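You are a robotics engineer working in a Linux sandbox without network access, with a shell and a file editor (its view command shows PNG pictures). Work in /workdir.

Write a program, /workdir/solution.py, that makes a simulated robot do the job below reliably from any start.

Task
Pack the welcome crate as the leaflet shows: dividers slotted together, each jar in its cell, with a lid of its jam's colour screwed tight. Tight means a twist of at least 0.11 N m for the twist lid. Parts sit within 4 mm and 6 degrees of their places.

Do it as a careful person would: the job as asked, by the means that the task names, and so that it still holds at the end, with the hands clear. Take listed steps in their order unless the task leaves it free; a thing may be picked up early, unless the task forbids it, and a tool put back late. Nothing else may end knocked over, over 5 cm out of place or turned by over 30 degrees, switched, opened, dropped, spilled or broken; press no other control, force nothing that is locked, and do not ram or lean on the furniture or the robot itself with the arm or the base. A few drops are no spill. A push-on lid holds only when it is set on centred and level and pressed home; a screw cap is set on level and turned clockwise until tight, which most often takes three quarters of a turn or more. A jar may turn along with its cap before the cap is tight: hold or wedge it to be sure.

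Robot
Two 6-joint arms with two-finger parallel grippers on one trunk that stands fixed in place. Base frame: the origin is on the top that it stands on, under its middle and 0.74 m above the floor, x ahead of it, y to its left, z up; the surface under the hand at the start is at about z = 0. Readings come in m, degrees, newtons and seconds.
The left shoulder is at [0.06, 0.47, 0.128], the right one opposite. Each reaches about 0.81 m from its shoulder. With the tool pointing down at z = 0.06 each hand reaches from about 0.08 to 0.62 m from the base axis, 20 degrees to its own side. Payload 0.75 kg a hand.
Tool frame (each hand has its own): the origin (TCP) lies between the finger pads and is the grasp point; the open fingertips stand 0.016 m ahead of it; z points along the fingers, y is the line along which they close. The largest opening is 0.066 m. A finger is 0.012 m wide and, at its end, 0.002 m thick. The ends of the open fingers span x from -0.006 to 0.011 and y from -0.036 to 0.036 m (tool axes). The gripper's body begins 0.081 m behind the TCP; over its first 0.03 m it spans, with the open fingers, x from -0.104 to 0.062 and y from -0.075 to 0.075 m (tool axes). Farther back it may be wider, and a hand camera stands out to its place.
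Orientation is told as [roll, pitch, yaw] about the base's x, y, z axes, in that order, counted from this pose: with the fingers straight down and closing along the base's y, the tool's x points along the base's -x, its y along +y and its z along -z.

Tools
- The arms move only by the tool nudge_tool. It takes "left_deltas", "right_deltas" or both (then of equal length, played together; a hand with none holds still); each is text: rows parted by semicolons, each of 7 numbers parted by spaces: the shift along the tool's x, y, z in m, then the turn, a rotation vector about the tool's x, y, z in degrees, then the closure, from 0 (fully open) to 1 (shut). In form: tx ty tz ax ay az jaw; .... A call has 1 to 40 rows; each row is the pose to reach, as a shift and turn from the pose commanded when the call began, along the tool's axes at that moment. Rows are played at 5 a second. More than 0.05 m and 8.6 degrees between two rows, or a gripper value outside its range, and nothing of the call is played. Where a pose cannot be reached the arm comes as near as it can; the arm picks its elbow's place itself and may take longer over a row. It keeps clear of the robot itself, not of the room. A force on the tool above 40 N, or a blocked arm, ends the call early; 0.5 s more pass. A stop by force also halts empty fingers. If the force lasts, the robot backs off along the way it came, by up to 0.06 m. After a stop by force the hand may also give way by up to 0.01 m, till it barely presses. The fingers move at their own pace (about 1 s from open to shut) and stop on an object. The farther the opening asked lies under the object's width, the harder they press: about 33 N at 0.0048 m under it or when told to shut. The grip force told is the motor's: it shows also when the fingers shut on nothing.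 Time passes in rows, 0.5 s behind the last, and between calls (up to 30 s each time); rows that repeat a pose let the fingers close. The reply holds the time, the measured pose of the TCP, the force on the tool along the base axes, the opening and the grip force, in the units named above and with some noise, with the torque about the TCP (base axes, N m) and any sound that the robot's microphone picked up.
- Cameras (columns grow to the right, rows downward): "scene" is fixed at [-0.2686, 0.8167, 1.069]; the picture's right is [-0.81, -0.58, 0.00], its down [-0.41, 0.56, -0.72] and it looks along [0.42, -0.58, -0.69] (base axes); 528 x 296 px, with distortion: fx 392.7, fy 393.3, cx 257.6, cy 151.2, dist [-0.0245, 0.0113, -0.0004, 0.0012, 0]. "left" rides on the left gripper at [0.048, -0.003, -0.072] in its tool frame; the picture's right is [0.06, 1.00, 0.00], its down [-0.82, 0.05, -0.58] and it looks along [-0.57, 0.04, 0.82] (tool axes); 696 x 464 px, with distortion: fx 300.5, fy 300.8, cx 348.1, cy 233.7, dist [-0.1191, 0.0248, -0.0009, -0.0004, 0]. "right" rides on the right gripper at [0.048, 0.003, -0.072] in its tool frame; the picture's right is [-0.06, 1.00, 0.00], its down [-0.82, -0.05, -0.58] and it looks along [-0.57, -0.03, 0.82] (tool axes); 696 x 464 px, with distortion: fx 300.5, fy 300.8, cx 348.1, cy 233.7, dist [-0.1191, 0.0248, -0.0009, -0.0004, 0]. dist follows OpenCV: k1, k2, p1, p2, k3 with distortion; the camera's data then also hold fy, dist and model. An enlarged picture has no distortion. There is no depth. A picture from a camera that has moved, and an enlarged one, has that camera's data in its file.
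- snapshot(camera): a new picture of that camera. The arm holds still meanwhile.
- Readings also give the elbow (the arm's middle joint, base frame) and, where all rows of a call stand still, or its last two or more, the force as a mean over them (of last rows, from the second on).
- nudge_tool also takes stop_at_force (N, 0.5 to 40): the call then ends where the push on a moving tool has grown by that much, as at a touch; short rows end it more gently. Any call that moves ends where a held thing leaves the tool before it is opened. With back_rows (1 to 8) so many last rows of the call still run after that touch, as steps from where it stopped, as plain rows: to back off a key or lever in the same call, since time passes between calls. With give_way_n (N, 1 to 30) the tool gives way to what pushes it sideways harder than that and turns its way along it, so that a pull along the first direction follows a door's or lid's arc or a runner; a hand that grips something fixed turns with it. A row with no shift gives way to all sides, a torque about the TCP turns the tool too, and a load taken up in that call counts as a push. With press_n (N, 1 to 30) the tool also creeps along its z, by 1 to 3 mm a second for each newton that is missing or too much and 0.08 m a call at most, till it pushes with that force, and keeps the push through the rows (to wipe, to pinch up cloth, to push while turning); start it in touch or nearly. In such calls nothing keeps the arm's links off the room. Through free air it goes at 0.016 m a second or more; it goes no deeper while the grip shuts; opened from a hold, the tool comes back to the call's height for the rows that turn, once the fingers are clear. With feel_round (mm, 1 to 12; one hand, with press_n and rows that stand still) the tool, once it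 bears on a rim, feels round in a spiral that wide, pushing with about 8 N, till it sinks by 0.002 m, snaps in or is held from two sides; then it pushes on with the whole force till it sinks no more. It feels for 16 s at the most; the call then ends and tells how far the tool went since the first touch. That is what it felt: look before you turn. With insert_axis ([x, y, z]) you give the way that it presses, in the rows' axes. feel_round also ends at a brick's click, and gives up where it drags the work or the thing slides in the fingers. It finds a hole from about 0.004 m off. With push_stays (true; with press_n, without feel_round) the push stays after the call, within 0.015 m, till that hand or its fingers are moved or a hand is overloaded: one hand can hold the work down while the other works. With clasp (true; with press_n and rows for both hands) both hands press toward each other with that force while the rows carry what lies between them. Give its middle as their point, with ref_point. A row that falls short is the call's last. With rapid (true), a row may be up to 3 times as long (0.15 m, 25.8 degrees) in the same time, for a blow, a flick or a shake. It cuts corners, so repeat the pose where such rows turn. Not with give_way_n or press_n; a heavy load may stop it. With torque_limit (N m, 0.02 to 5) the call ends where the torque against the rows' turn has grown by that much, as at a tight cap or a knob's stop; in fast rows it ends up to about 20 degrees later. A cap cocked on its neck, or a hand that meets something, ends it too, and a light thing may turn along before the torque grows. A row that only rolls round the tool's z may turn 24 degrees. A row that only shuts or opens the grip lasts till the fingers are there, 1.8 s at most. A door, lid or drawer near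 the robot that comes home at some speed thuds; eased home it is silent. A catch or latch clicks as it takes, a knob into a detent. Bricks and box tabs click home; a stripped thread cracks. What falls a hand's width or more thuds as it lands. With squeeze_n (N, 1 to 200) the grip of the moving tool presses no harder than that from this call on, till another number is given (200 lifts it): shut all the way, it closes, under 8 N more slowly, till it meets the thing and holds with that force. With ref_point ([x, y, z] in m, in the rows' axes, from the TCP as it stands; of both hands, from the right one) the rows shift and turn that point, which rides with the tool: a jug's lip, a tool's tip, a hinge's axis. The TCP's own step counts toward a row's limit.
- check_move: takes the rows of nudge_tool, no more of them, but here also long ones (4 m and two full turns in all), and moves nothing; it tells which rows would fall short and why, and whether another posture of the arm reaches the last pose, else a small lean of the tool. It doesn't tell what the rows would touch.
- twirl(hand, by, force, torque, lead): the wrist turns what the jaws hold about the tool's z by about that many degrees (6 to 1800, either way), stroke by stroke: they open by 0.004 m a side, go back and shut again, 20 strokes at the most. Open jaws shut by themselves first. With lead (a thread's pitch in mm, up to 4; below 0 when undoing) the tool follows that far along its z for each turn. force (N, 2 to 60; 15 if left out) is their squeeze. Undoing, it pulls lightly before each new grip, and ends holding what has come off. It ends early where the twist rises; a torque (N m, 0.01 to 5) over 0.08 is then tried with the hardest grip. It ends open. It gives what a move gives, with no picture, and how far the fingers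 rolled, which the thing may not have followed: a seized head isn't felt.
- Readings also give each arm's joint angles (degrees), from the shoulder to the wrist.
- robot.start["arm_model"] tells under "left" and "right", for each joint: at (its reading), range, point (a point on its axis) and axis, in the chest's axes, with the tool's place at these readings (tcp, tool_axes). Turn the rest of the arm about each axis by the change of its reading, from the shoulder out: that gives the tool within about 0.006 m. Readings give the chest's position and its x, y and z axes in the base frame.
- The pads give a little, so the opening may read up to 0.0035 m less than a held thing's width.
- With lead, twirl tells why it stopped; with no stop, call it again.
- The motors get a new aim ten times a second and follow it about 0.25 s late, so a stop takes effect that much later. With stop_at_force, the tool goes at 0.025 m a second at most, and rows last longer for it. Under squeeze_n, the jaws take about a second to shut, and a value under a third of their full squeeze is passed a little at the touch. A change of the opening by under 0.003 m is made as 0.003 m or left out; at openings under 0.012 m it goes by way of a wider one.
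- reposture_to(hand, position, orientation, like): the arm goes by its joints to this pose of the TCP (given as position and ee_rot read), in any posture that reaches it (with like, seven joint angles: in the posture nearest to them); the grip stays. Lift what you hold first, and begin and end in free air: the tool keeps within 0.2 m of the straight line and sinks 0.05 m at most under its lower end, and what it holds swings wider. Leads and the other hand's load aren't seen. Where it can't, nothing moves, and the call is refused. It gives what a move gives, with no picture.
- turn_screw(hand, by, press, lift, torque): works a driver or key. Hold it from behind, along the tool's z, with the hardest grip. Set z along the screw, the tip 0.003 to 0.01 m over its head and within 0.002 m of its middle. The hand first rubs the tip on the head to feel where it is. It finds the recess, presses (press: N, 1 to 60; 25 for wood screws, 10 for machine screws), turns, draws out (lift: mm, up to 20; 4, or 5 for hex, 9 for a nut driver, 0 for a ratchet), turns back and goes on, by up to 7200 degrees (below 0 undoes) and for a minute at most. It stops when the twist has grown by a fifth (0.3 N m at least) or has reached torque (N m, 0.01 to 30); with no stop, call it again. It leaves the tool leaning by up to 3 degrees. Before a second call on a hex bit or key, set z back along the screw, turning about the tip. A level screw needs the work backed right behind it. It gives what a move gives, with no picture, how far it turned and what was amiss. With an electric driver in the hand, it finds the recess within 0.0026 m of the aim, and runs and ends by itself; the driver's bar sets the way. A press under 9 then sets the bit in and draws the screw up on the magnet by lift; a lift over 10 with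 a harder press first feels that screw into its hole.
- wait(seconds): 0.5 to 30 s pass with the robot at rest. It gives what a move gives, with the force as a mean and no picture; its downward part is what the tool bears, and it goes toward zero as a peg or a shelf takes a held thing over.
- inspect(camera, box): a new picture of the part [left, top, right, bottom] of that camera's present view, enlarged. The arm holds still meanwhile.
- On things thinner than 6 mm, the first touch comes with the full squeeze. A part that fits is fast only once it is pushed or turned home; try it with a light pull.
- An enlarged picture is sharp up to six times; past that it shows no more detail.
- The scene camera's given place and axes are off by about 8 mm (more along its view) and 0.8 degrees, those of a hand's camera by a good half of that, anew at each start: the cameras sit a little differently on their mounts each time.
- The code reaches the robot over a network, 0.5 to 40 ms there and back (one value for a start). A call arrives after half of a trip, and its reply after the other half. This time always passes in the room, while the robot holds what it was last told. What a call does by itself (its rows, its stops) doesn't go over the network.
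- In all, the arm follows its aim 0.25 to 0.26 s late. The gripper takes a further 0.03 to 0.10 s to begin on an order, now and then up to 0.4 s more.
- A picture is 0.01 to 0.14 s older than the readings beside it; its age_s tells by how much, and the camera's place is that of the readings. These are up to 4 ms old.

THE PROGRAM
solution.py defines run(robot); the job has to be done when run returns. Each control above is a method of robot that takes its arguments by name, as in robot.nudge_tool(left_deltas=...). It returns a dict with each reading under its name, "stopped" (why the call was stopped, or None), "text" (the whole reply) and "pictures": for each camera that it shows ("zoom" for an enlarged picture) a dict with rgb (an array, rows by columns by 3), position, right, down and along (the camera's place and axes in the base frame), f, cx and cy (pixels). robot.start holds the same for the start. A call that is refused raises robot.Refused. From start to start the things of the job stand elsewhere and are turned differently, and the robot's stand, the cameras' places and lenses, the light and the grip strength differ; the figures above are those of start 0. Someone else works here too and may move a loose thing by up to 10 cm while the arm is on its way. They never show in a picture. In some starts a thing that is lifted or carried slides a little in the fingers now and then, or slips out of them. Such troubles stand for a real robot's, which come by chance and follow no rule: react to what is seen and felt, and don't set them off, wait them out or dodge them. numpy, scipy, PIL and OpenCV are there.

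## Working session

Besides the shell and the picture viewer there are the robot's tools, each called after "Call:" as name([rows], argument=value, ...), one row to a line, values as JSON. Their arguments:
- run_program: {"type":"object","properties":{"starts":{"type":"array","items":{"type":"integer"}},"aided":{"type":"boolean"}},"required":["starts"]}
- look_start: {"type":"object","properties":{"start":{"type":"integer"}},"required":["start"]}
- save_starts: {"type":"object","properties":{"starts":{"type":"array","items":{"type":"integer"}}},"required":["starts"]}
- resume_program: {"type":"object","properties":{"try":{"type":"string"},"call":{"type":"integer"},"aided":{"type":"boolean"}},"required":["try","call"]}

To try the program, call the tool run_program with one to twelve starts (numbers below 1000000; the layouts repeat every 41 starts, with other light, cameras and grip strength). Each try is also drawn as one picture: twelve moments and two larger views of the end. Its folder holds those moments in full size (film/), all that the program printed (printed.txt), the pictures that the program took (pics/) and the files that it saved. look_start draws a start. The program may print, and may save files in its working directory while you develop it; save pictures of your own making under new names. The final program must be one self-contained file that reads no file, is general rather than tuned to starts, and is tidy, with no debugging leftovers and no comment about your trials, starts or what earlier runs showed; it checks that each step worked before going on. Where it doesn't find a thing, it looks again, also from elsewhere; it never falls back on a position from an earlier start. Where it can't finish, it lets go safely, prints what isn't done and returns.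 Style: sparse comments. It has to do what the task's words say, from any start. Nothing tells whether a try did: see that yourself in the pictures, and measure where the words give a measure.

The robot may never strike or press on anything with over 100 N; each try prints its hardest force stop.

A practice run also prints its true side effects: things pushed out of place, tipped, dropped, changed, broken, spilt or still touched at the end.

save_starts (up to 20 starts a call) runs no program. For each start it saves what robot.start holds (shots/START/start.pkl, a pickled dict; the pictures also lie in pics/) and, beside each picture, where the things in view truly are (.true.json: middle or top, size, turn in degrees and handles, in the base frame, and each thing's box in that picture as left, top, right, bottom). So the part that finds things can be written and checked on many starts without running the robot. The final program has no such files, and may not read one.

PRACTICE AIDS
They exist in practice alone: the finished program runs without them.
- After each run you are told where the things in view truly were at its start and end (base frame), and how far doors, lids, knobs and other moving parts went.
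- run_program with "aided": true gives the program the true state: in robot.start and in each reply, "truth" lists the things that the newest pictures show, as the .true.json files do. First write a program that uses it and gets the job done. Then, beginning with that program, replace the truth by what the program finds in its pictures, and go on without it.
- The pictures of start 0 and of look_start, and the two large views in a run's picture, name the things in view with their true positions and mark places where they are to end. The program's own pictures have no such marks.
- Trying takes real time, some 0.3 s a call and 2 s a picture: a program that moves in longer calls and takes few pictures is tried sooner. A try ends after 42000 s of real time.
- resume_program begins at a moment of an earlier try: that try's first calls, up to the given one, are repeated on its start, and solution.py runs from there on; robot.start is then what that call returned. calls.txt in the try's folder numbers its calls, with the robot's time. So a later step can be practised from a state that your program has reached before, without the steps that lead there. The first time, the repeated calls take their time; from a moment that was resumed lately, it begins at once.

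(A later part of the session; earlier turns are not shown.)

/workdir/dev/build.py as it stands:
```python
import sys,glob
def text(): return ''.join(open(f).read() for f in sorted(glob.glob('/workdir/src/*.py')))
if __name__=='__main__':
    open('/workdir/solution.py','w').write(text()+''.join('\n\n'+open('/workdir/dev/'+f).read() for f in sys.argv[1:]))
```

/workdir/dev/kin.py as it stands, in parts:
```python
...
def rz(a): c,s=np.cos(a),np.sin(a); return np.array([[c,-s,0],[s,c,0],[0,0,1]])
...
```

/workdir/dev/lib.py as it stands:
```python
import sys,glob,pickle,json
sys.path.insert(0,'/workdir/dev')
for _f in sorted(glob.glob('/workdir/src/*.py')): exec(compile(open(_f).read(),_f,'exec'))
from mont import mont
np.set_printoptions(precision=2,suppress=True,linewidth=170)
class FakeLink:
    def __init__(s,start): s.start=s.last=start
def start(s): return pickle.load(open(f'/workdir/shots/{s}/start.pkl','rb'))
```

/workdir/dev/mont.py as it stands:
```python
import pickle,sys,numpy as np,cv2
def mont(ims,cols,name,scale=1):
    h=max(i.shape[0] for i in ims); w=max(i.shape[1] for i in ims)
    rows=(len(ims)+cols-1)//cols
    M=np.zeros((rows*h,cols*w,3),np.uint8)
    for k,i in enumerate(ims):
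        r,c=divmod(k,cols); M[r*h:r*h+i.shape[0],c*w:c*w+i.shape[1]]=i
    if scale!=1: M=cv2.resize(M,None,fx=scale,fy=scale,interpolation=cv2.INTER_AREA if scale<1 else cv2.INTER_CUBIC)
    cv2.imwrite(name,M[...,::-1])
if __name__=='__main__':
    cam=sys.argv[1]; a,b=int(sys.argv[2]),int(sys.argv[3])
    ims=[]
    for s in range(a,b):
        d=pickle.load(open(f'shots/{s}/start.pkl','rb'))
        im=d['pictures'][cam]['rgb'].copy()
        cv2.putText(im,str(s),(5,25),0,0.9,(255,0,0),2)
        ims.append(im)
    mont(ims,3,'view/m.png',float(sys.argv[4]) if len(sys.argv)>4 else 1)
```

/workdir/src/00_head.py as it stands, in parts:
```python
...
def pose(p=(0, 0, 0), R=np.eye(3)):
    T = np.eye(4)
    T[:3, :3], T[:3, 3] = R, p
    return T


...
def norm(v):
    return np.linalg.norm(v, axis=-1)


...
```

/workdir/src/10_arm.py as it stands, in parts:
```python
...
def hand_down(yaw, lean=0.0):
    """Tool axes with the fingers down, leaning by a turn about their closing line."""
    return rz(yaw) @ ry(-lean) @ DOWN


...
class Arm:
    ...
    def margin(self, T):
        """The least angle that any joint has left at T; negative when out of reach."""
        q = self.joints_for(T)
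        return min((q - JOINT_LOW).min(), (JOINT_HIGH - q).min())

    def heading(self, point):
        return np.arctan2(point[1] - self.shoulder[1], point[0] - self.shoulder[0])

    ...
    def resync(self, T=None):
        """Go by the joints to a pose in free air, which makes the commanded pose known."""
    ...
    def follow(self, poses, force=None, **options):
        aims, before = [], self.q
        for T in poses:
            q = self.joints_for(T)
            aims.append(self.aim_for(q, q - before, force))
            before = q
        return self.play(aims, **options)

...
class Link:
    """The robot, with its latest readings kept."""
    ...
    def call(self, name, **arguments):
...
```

```bash
cd /workdir; df -h /workdir | tail -1; rm -f runs/007*/log.pkl.bak; cat > dev/trace.py <<'E'
import pickle, time, traceback
_inner = run
class _Traced:
    def __init__(s, robot):
        s._r = robot; s.Refused = robot.Refused; s.start = robot.start; s.log = [('start', {}, s._strip(robot.start))]
    def _strip(s, r):
        r = dict(r); r['pictures'] = {c: {k: v for k, v in p.items() if k != 'rgb'} for c, p in r.get('pictures', {}).items()}
        return r
    def __getattr__(s, name):
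        def f(**k):
            try: r = getattr(s._r, name)(**k)
            except s.Refused as e:
                s.log.append((name, k, {'refused': str(e)})); raise
            s.log.append((name, k, s._strip(r))); return r
        return f
_T = None; _F = None
def note(*a):
    np.set_printoptions(precision=2, suppress=True, linewidth=200)
    print('[%d]' % (len(_T.log) - 1), *a, file=_F, flush=True)
def truth(name=''):
    for _, _, r in _T.log[::-1]:
        if r.get('truth') is not None: return [t for t in r['truth'] if name in t['name']]
    return []
def run(robot):
    global _T, _F
    _T = _Traced(robot); _F = open('notes.txt', 'w')
    try: _inner(_T)
    except Exception:
        note(traceback.format_exc()); raise
    finally:
        pickle.dump(_T.log, open('log.pkl', 'wb')); _F.close()
E
cat >> dev/lib.py <<'E'
import os
def load(run):
    run=run if os.path.isdir(run) else '/workdir/runs/'+run
    log=pickle.load(open(run+'/log.pkl','rb')); files=sorted(glob.glob(run+'/pics/*.png'),key=lambda f:(int(os.path.basename(f).split('_')[0]),f))
    for c,p in log[0][2]['pictures'].items(): p['rgb']=cv2.imread(run+f'/pics/000_{c}.png')[...,::-1].copy()
    rest=[f for f in files if not os.path.basename(f).startswith('000_')]; k=0
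    for n,a,r in log[1:]:
        for c,p in r.get('pictures',{}).items():
            p['file']=rest[k]; k+=1
    return log
def pic(p):
    if 'rgb' not in p: p=dict(p,rgb=cv2.imread(p['file'])[...,::-1].copy())
    return p
def shots(log):
    """yields (index, camera, picture, readings, truth)"""
    last=log[0][2]
    for i,(n,a,r) in enumerate(log):
        if 'left_position' in r: last=r
        if i and r.get('pictures'): yield i,a.get('camera'),list(r['pictures'].values())[0],last,r.get('truth')
E
cat > dev/e6.py <<'E'
SURVEY=[(10,.25,-110,0,.28),(20,.33,-45,12,.3),(45,.36,0,8,.3),(60,.36,35,0,.26),(45,.38,80,0,.3),(45,.3,150,0,.3)]
def run(robot):
    link=Link(robot); arms=[Arm(link,n) for n in('left','right')]; rng=np.random.default_rng(0)
    def at(a,az,r,rel,lean,z): return pose(a.shoulder*[1,1,0]+rz(a.side*az*DEG)@[r,0,z],hand_down(a.side*(az+rel)*DEG,lean*DEG))
    def go(a,T): a.follow(a.arc(a.hand,T))
    for a in arms:
        a.resync(); go(a,at(a,10,.28,0,0,.28))
    link.call('snapshot',camera='scene'); things=truth()
    for a in arms:
        for s in SURVEY:
            go(a,at(a,*s)); link.call('wait',seconds=.5); link.call('snapshot',camera=a.name)
        near=sorted([t for t in things if norm(t['centre'][:2]-a.shoulder[:2])<.55 and norm(np.array(t['centre'][:2]))>.15 and t['centre'][0]<.5],key=lambda t:a.heading(t['centre']))
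        for t in near[:9]:
            c=np.array(t['centre']); T=pose([c[0],c[1],max(t['foot_top_z'][1]+.055,.11)+rng.uniform(0,.03)],hand_down(a.heading(c)+rng.uniform(-1,1)*(1.5 if c[0]<.42 else .5)))
            if a.margin(T)<0: continue
            go(a,T); link.call('wait',seconds=.5); link.call('snapshot',camera=a.name)
        go(a,at(a,10,.28,0,0,.28))
E
python3 dev/build.py e6.py trace.py
```

```text
/dev/vda        252G  1.8G   80G   3% /
```

Call:
run_program(starts=[2,8,10,12,17,24,30,36], aided=true)

```text
start 2: the program ran to its end; ended at 130 s after 86 calls; force stops 0; side effects: none; picture: runs/010_start2/film.png
truly, at the start (base frame, m): welcome crate middle [0.387, -0.037, 0.023], turned -72.0 degrees; long divider middle [0.518, -0.492, 0.027], turned -97.0 degrees; short divider middle [0.479, -0.487, 0.027], turned -97.0 degrees; short divider middle [0.439, -0.482, 0.027], turned -97.0 degrees; small damson jam jar middle [0.243, 0.012, 0.033], turned -8.0 degrees; small damson jam jar middle [0.08, -0.078, 0.033], turned 113.0 degrees; small gooseberry jam jar middle [0.305, 0.221, 0.033], turned -172.0 degrees; small gooseberry jam jar middle [0.091, 0.197, 0.033], turned -155.0 degrees; small marmalade jar middle [0.464, 0.309, 0.033], turned -139.0 degrees; small marmalade jar middle [0.204, 0.099, 0.033], turned -13.0 degrees; twist lid middle [0.221, -0.481, 0.006], turned -132.0 degrees; twist lid middle [0.163, -0.296, 0.006], turned 49.0 degrees; twist lid middle [0.246, -0.247, 0.006], turned 170.0 degrees; twist lid middle [0.233, -0.375, 0.006], turned -87.0 degrees; twist lid middle [0.302, -0.323, 0.006], turned -96.0 degrees; twist lid middle [0.471, -0.203, 0.006], turned 51.0 degrees
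truly, at the end (base frame, m): welcome crate middle [0.387, -0.037, 0.023], turned -72.0 degrees; long divider middle [0.518, -0.492, 0.027], turned -97.0 degrees; short divider middle [0.479, -0.487, 0.027], turned -97.0 degrees; short divider middle [0.439, -0.482, 0.027], turned -97.0 degrees; small damson jam jar middle [0.243, 0.012, 0.033], turned -8.0 degrees; small damson jam jar middle [0.08, -0.078, 0.033], turned 113.0 degrees; small gooseberry jam jar middle [0.305, 0.221, 0.033], turned -172.0 degrees; small gooseberry jam jar middle [0.091, 0.197, 0.033], turned -155.0 degrees; small marmalade jar middle [0.464, 0.309, 0.033], turned -139.0 degrees; small marmalade jar middle [0.204, 0.099, 0.033], turned -13.0 degrees; twist lid middle [0.221, -0.481, 0.006], turned -132.0 degrees; twist lid middle [0.163, -0.296, 0.006], turned 49.0 degrees; twist lid middle [0.246, -0.247, 0.006], turned 170.0 degrees; twist lid middle [0.233, -0.375, 0.006], turned -87.0 degrees; twist lid middle [0.302, -0.323, 0.006], turned -96.0 degrees; twist lid middle [0.471, -0.203, 0.006], turned 51.0 degrees

start 8: the program ran to its end; ended at 134 s after 88 calls; force stops 0; side effects: none; picture: runs/010_start8/film.png
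truly, at the start (base frame, m): welcome crate middle [0.285, -0.031, 0.023], turned -86.0 degrees; long divider middle [0.404, -0.311, 0.027], turned -119.0 degrees; short divider middle [0.369, -0.292, 0.027], turned -119.0 degrees; short divider middle [0.334, -0.272, 0.027], turned -119.0 degrees; small damson jam jar middle [0.379, 0.166, 0.033], turned 147.0 degrees; small damson jam jar middle [0.322, 0.403, 0.033], turned 62.0 degrees; small gooseberry jam jar middle [0.203, 0.379, 0.033], turned 43.0 degrees; small gooseberry jam jar middle [0.057, 0.273, 0.033], turned -125.0 degrees; small marmalade jar middle [0.424, 0.055, 0.033], turned 7.0 degrees; small marmalade jar middle [0.371, 0.297, 0.033], turned 158.0 degrees; twist lid middle [0.213, -0.236, 0.006], turned 50.0 degrees; twist lid middle [0.117, -0.151, 0.006], turned 109.0 degrees; twist lid middle [0.432, -0.07, 0.006], turned -99.0 degrees; twist lid middle [0.1, -0.07, 0.006], turned -168.0 degrees; twist lid middle [0.094, 0.133, 0.006], turned 106.0 degrees; twist lid middle [0.666, -0.248, 0.006], turned -141.0 degrees
truly, at the end (base frame, m): welcome crate middle [0.285, -0.031, 0.023], turned -86.0 degrees; long divider middle [0.404, -0.311, 0.027], turned -119.0 degrees; short divider middle [0.369, -0.292, 0.027], turned -119.0 degrees; short divider middle [0.334, -0.272, 0.027], turned -119.0 degrees; small damson jam jar middle [0.379, 0.166, 0.033], turned 147.0 degrees; small damson jam jar middle [0.322, 0.403, 0.033], turned 62.0 degrees; small gooseberry jam jar middle [0.203, 0.379, 0.033], turned 43.0 degrees; small gooseberry jam jar middle [0.057, 0.273, 0.033], turned -125.0 degrees; small marmalade jar middle [0.424, 0.055, 0.033], turned 7.0 degrees; small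 marmalade jar middle [0.371, 0.297, 0.033], turned 158.0 degrees; twist lid middle [0.213, -0.236, 0.006], turned 50.0 degrees; twist lid middle [0.117, -0.151, 0.006], turned 109.0 degrees; twist lid middle [0.432, -0.07, 0.006], turned -99.0 degrees; twist lid middle [0.1, -0.07, 0.006], turned -168.0 degrees; twist lid middle [0.094, 0.133, 0.006], turned 106.0 degrees; twist lid middle [0.666, -0.248, 0.006], turned -141.0 degrees

start 10: the program ran to its end; ended at 131 s after 85 calls; force stops 0; side effects: none; picture: runs/010_start10/film.png
truly, at the start (base frame, m): welcome crate middle [0.137, 0.2, 0.023], turned 125.0 degrees; long divider middle [0.442, -0.149, 0.027], turned -97.0 degrees; short divider middle [0.402, -0.145, 0.027], turned -97.0 degrees; short divider middle [0.362, -0.14, 0.027], turned -97.0 degrees; small damson jam jar middle [0.256, 0.532, 0.033], turned 101.0 degrees; small damson jam jar middle [0.164, 0.582, 0.033], turned -77.0 degrees; small gooseberry jam jar middle [0.452, 0.433, 0.033], turned -34.0 degrees; small gooseberry jam jar middle [0.403, 0.292, 0.033], turned 92.0 degrees; small marmalade jar middle [0.32, 0.338, 0.033], turned -123.0 degrees; small marmalade jar middle [0.504, 0.268, 0.033], turned -179.0 degrees; twist lid middle [0.242, -0.026, 0.006], turned 63.0 degrees; twist lid middle [0.125, 0.03, 0.006], turned 14.0 degrees; twist lid middle [0.157, -0.068, 0.006], turned -175.0 degrees; twist lid middle [0.38, 0.077, 0.006], turned -42.0 degrees; twist lid middle [0.369, 0.208, 0.006], turned -48.0 degrees; twist lid middle [0.484, 0.057, 0.006], turned -119.0 degrees
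truly, at the end (base frame, m): welcome crate middle [0.137, 0.2, 0.023], turned 125.0 degrees; long divider middle [0.442, -0.149, 0.027], turned -97.0 degrees; short divider middle [0.402, -0.145, 0.027], turned -97.0 degrees; short divider middle [0.362, -0.14, 0.027], turned -97.0 degrees; small damson jam jar middle [0.256, 0.532, 0.033], turned 101.0 degrees; small damson jam jar middle [0.164, 0.582, 0.033], turned -77.0 degrees; small gooseberry jam jar middle [0.452, 0.433, 0.033], turned -34.0 degrees; small gooseberry jam jar middle [0.403, 0.292, 0.033], turned 92.0 degrees; small marmalade jar middle [0.32, 0.338, 0.033], turned -123.0 degrees; small marmalade jar middle [0.504, 0.268, 0.033], turned -179.0 degrees; twist lid middle [0.242, -0.026, 0.006], turned 63.0 degrees; twist lid middle [0.125, 0.03, 0.006], turned 14.0 degrees; twist lid middle [0.157, -0.068, 0.006], turned -175.0 degrees; twist lid middle [0.38, 0.077, 0.006], turned -42.0 degrees; twist lid middle [0.369, 0.208, 0.006], turned -48.0 degrees; twist lid middle [0.484, 0.057, 0.006], turned -119.0 degrees

start 12: the program ran to its end; ended at 122 s after 79 calls; force stops 0; side effects: none; picture: runs/010_start12/film.png
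truly, at the start (base frame, m): welcome crate middle [0.451, -0.166, 0.023], turned -91.0 degrees; long divider middle [0.594, -0.38, 0.027], turned -63.0 degrees; short divider middle [0.558, -0.399, 0.027], turned -63.0 degrees; short divider middle [0.523, -0.417, 0.027], turned -63.0 degrees; small damson jam jar middle [0.336, -0.016, 0.033], turned -65.0 degrees; small damson jam jar middle [0.253, -0.047, 0.033], turned 72.0 degrees; small gooseberry jam jar middle [0.181, 0.343, 0.033], turned 72.0 degrees; small gooseberry jam jar middle [0.132, 0.133, 0.033], turned 100.0 degrees; small marmalade jar middle [0.281, -0.137, 0.033], turned 70.0 degrees; small marmalade jar middle [0.195, 0.043, 0.033], turned 175.0 degrees; twist lid middle [0.096, -0.277, 0.006], turned 19.0 degrees; twist lid middle [0.216, -0.283, 0.006], turned 163.0 degrees; twist lid middle [0.162, -0.373, 0.006], turned 97.0 degrees; twist lid middle [0.309, -0.381, 0.006], turned 67.0 degrees; twist lid middle [0.305, -0.243, 0.006], turned -39.0 degrees; twist lid middle [0.166, -0.577, 0.006], turned 62.0 degrees
truly, at the end (base frame, m): welcome crate middle [0.451, -0.166, 0.023], turned -91.0 degrees; long divider middle [0.594, -0.38, 0.027], turned -63.0 degrees; short divider middle [0.558, -0.399, 0.027], turned -63.0 degrees; short divider middle [0.523, -0.417, 0.027], turned -63.0 degrees; small damson jam jar middle [0.336, -0.016, 0.033], turned -65.0 degrees; small damson jam jar middle [0.253, -0.047, 0.033], turned 72.0 degrees; small gooseberry jam jar middle [0.181, 0.343, 0.033], turned 72.0 degrees; small gooseberry jam jar middle [0.132, 0.133, 0.033], turned 100.0 degrees; small marmalade jar middle [0.281, -0.137, 0.033], turned 70.0 degrees; small marmalade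 jar middle [0.195, 0.043, 0.033], turned 175.0 degrees; twist lid middle [0.096, -0.277, 0.006], turned 19.0 degrees; twist lid middle [0.216, -0.283, 0.006], turned 163.0 degrees; twist lid middle [0.162, -0.373, 0.006], turned 97.0 degrees; twist lid middle [0.309, -0.381, 0.006], turned 67.0 degrees; twist lid middle [0.305, -0.243, 0.006], turned -39.0 degrees; twist lid middle [0.166, -0.577, 0.006], turned 62.0 degrees

start 17: the program ran to its end; ended at 129 s after 86 calls; force stops 0; side effects: none; picture: runs/010_start17/film.png
truly, at the start (base frame, m): welcome crate middle [0.274, -0.009, 0.023], turned 84.0 degrees; long divider middle [0.467, -0.348, 0.027], turned -51.0 degrees; short divider middle [0.436, -0.373, 0.027], turned -51.0 degrees; short divider middle [0.405, -0.398, 0.027], turned -51.0 degrees; small damson jam jar middle [0.115, -0.035, 0.033], turned 171.0 degrees; small damson jam jar middle [0.127, 0.047, 0.033], turned 165.0 degrees; small gooseberry jam jar middle [0.45, 0.195, 0.033], turned 19.0 degrees; small gooseberry jam jar middle [0.429, 0.316, 0.033], turned -154.0 degrees; small marmalade jar middle [0.313, 0.321, 0.033], turned -87.0 degrees; small marmalade jar middle [0.174, 0.305, 0.033], turned -174.0 degrees; twist lid middle [0.329, -0.255, 0.006], turned -160.0 degrees; twist lid middle [0.686, -0.328, 0.006], turned 63.0 degrees; twist lid middle [0.124, -0.346, 0.006], turned -5.0 degrees; twist lid middle [0.361, -0.509, 0.006], turned 61.0 degrees; twist lid middle [0.411, -0.139, 0.006], turned 76.0 degrees; twist lid middle [0.422, -0.21, 0.006], turned -84.0 degrees
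truly, at the end (base frame, m): welcome crate middle [0.274, -0.009, 0.023], turned 84.0 degrees; long divider middle [0.467, -0.348, 0.027], turned -51.0 degrees; short divider middle [0.436, -0.373, 0.027], turned -51.0 degrees; short divider middle [0.405, -0.398, 0.027], turned -51.0 degrees; small damson jam jar middle [0.115, -0.035, 0.033], turned 171.0 degrees; small damson jam jar middle [0.127, 0.047, 0.033], turned 165.0 degrees; small gooseberry jam jar middle [0.45, 0.195, 0.033], turned 19.0 degrees; small gooseberry jam jar middle [0.429, 0.316, 0.033], turned -154.0 degrees; small marmalade jar middle [0.313, 0.321, 0.033], turned -87.0 degrees; small marmalade jar middle [0.174, 0.305, 0.033], turned -174.0 degrees; twist lid middle [0.329, -0.255, 0.006], turned -160.0 degrees; twist lid middle [0.686, -0.328, 0.006], turned 63.0 degrees; twist lid middle [0.124, -0.346, 0.006], turned -5.0 degrees; twist lid middle [0.361, -0.509, 0.006], turned 61.0 degrees; twist lid middle [0.411, -0.139, 0.006], turned 76.0 degrees; twist lid middle [0.422, -0.21, 0.006], turned -84.0 degrees

start 24: the program ran to its end; ended at 118 s after 82 calls; force stops 0; side effects: none; picture: runs/010_start24/film.png
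truly, at the start (base frame, m): welcome crate middle [0.167, 0.181, 0.023], turned -178.0 degrees; long divider middle [0.562, -0.119, 0.027], turned -82.0 degrees; short divider middle [0.522, -0.125, 0.027], turned -82.0 degrees; short divider middle [0.483, -0.13, 0.027], turned -82.0 degrees; small damson jam jar middle [0.319, 0.616, 0.033], turned -85.0 degrees; small damson jam jar middle [0.361, 0.519, 0.033], turned -152.0 degrees; small gooseberry jam jar middle [0.398, 0.385, 0.033], turned 85.0 degrees; small gooseberry jam jar middle [0.207, 0.574, 0.033], turned -133.0 degrees; small marmalade jar middle [0.459, 0.522, 0.033], turned 163.0 degrees; small marmalade jar middle [0.399, 0.264, 0.033], turned -25.0 degrees; twist lid middle [0.152, -0.267, 0.006], turned -160.0 degrees; twist lid middle [0.457, 0.033, 0.006], turned 135.0 degrees; twist lid middle [0.225, 0.055, 0.006], turned -176.0 degrees; twist lid middle [0.449, -0.236, 0.006], turned -107.0 degrees; twist lid middle [0.342, 0.164, 0.006], turned 126.0 degrees; twist lid middle [0.246, -0.168, 0.006], turned 17.0 degrees
truly, at the end (base frame, m): welcome crate middle [0.167, 0.181, 0.023], turned -178.0 degrees; long divider middle [0.562, -0.119, 0.027], turned -82.0 degrees; short divider middle [0.522, -0.125, 0.027], turned -82.0 degrees; short divider middle [0.483, -0.13, 0.027], turned -82.0 degrees; small damson jam jar middle [0.319, 0.616, 0.033], turned -85.0 degrees; small damson jam jar middle [0.361, 0.519, 0.033], turned -152.0 degrees; small gooseberry jam jar middle [0.398, 0.385, 0.033], turned 85.0 degrees; small gooseberry jam jar middle [0.207, 0.574, 0.033], turned -133.0 degrees; small marmalade jar middle [0.459, 0.522, 0.033], turned 163.0 degrees; small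 marmalade jar middle [0.399, 0.264, 0.033], turned -25.0 degrees; twist lid middle [0.152, -0.267, 0.006], turned -160.0 degrees; twist lid middle [0.457, 0.033, 0.006], turned 135.0 degrees; twist lid middle [0.225, 0.055, 0.006], turned -176.0 degrees; twist lid middle [0.449, -0.236, 0.006], turned -107.0 degrees; twist lid middle [0.342, 0.164, 0.006], turned 126.0 degrees; twist lid middle [0.246, -0.168, 0.006], turned 17.0 degrees

start 30: the program ran to its end; ended at 128 s after 86 calls; force stops 0; side effects: none; picture: runs/010_start30/film.png
truly, at the start (base frame, m): welcome crate middle [0.343, -0.052, 0.023], turned -179.0 degrees; long divider middle [0.594, -0.225, 0.027], turned -63.0 degrees; short divider middle [0.558, -0.243, 0.027], turned -63.0 degrees; short divider middle [0.522, -0.261, 0.027], turned -63.0 degrees; small damson jam jar middle [0.167, -0.14, 0.033], turned -133.0 degrees; small damson jam jar middle [0.259, 0.284, 0.033], turned -160.0 degrees; small gooseberry jam jar middle [0.173, -0.013, 0.033], turned -50.0 degrees; small gooseberry jam jar middle [0.377, 0.172, 0.033], turned 21.0 degrees; small marmalade jar middle [0.446, 0.263, 0.033], turned 97.0 degrees; small marmalade jar middle [0.166, 0.161, 0.033], turned -12.0 degrees; twist lid middle [0.333, -0.391, 0.006], turned -66.0 degrees; twist lid middle [0.271, -0.305, 0.006], turned -133.0 degrees; twist lid middle [0.422, -0.45, 0.006], turned -59.0 degrees; twist lid middle [0.334, -0.21, 0.006], turned 27.0 degrees; twist lid middle [0.129, -0.267, 0.006], turned -71.0 degrees; twist lid middle [0.235, -0.472, 0.006], turned 100.0 degrees
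truly, at the end (base frame, m): welcome crate middle [0.343, -0.052, 0.023], turned -179.0 degrees; long divider middle [0.594, -0.225, 0.027], turned -63.0 degrees; short divider middle [0.558, -0.243, 0.027], turned -63.0 degrees; short divider middle [0.522, -0.261, 0.027], turned -63.0 degrees; small damson jam jar middle [0.167, -0.14, 0.033], turned -133.0 degrees; small damson jam jar middle [0.259, 0.284, 0.033], turned -160.0 degrees; small gooseberry jam jar middle [0.173, -0.013, 0.033], turned -50.0 degrees; small gooseberry jam jar middle [0.377, 0.172, 0.033], turned 21.0 degrees; small marmalade jar middle [0.446, 0.263, 0.033], turned 97.0 degrees; small marmalade jar middle [0.166, 0.161, 0.033], turned -12.0 degrees; twist lid middle [0.333, -0.391, 0.006], turned -66.0 degrees; twist lid middle [0.271, -0.305, 0.006], turned -133.0 degrees; twist lid middle [0.422, -0.45, 0.006], turned -59.0 degrees; twist lid middle [0.334, -0.21, 0.006], turned 27.0 degrees; twist lid middle [0.129, -0.267, 0.006], turned -71.0 degrees; twist lid middle [0.235, -0.472, 0.006], turned 100.0 degrees

start 36: the program ran to its end; ended at 130 s after 88 calls; force stops 0; side effects: none; picture: runs/010_start36/film.png
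truly, at the start (base frame, m): welcome crate middle [0.342, 0.019, 0.023], turned 4.0 degrees; long divider middle [0.486, -0.267, 0.027], turned -109.0 degrees; short divider middle [0.448, -0.254, 0.027], turned -109.0 degrees; short divider middle [0.41, -0.241, 0.027], turned -109.0 degrees; small damson jam jar middle [0.215, -0.108, 0.033], turned -6.0 degrees; small damson jam jar middle [0.332, 0.417, 0.033], turned 173.0 degrees; small gooseberry jam jar middle [0.135, 0.335, 0.033], turned 124.0 degrees; small gooseberry jam jar middle [0.305, 0.217, 0.033], turned -140.0 degrees; small marmalade jar middle [0.4, 0.27, 0.033], turned 103.0 degrees; small marmalade jar middle [0.2, 0.223, 0.033], turned 179.0 degrees; twist lid middle [0.33, -0.119, 0.006], turned 14.0 degrees; twist lid middle [0.271, -0.328, 0.006], turned -8.0 degrees; twist lid middle [0.254, -0.209, 0.006], turned 49.0 degrees; twist lid middle [0.108, -0.207, 0.006], turned -114.0 degrees; twist lid middle [0.155, 0.101, 0.006], turned 165.0 degrees; twist lid middle [0.688, -0.099, 0.006], turned -11.0 degrees
truly, at the end (base frame, m): welcome crate middle [0.342, 0.019, 0.023], turned 4.0 degrees; long divider middle [0.486, -0.267, 0.027], turned -109.0 degrees; short divider middle [0.448, -0.254, 0.027], turned -109.0 degrees; short divider middle [0.41, -0.241, 0.027], turned -109.0 degrees; small damson jam jar middle [0.215, -0.108, 0.033], turned -6.0 degrees; small damson jam jar middle [0.332, 0.417, 0.033], turned 173.0 degrees; small gooseberry jam jar middle [0.074, 0.277, 0.033], turned 123.0 degrees; small gooseberry jam jar middle [0.305, 0.217, 0.033], turned -140.0 degrees; small marmalade jar middle [0.4, 0.27, 0.033], turned 103.0 degrees; small marmalade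 jar middle [0.2, 0.223, 0.033], turned 179.0 degrees; twist lid middle [0.33, -0.119, 0.006], turned 14.0 degrees; twist lid middle [0.271, -0.328, 0.006], turned -8.0 degrees; twist lid middle [0.254, -0.209, 0.006], turned 49.0 degrees; twist lid middle [0.108, -0.207, 0.006], turned -114.0 degrees; twist lid middle [0.155, 0.101, 0.006], turned 165.0 degrees; twist lid middle [0.688, -0.099, 0.006], turned -11.0 degrees
```

```bash
cd /workdir && ls src dev runs && cat src/00_head.py
```

```text
dev:
a1.py
a2.py
a3.py
a4.py
a5.py
a6.py
a7.py
a8.py
base.py
build.py
e1.py
e2.py
e3.py
e4.py
e5.py
e6.py
kin.py
lib.py
mont.py
trace.py
truth.py
vis0.py

runs:
002_start1
004_start15
005_start15
006_start1
007_start1
007_start26
008_start1
008_start5
009_start1
010_start10
010_start12
010_start17
010_start2
010_start24
010_start30
010_start36
010_start8

src:
00_head.py
10_arm.py
20_view.py
"""Pack the welcome crate: dividers, jars by colour, then lids screwed tight.

The hand cameras calibrate the arms on the things they see, and every grasp and
insertion is aimed from a fresh picture and checked afterwards.
"""
from itertools import product

import cv2
import numpy as np
from scipy.spatial.transform import Rotation

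MM = 1e-3
DEG = np.pi / 180
EX, EY, EZ = np.eye(3)


# ---------------------------------------------------------------- geometry

def turn(vector):
    return cv2.Rodrigues(np.asarray(vector, float))[0]


def turn_vector(R):
    return Rotation.from_matrix(R).as_rotvec()


def rx(a):
    c, s = np.cos(a), np.sin(a)
    return np.array([[1, 0, 0], [0, c, -s], [0, s, c]])


def ry(a):
    c, s = np.cos(a), np.sin(a)
    return np.array([[c, 0, s], [0, 1, 0], [-s, 0, c]])


def rz(a):
    c, s = np.cos(a), np.sin(a)
    return np.array([[c, -s, 0], [s, c, 0], [0, 0, 1]])


def pose(p=(0, 0, 0), R=np.eye(3)):
    T = np.eye(4)
    T[:3, :3], T[:3, 3] = R, p
    return T


def flat(x, y, yaw=0.0, z=0.0):
    return pose((x, y, z), rz(yaw))


def inverse(T):
    return pose(-T[:3, :3].T @ T[:3, 3], T[:3, :3].T)


def apply(T, points):
    return np.asarray(points) @ T[:3, :3].T + T[:3, 3]


def shifted(T, step):
    return pose(T[:3, 3] + step, T[:3, :3])


def raised(T, height):
    return shifted(T, EZ * height)


def nudged(T, twist):
    """T shifted by twist[:3] and turned about its own origin by twist[3:]."""
    return pose(T[:3, 3] + twist[:3], turn(twist[3:]) @ T[:3, :3])


def difference(A, B):
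    """The twist that takes B to A."""
    return np.r_[A[:3, 3] - B[:3, 3], turn_vector(A[:3, :3] @ B[:3, :3].T)]


def wrap(angle, period=2 * np.pi):
    return (angle + period / 2) % period - period / 2


def yaw_of(T):
    return np.arctan2(T[1, 0] - T[0, 1], T[0, 0] + T[1, 1])


def tilt_of(T):
    return np.arccos(np.clip(T[2, 2], -1, 1))


def norm(v):
    return np.linalg.norm(v, axis=-1)


def unit(v):
    return v / (norm(v)[..., None] + 1e-12)


def apart(A, B):
    return norm(A[:2, 3] - B[:2, 3])


def corners(low, high):
    return np.array(list(product(*zip(low, high))), float)
```

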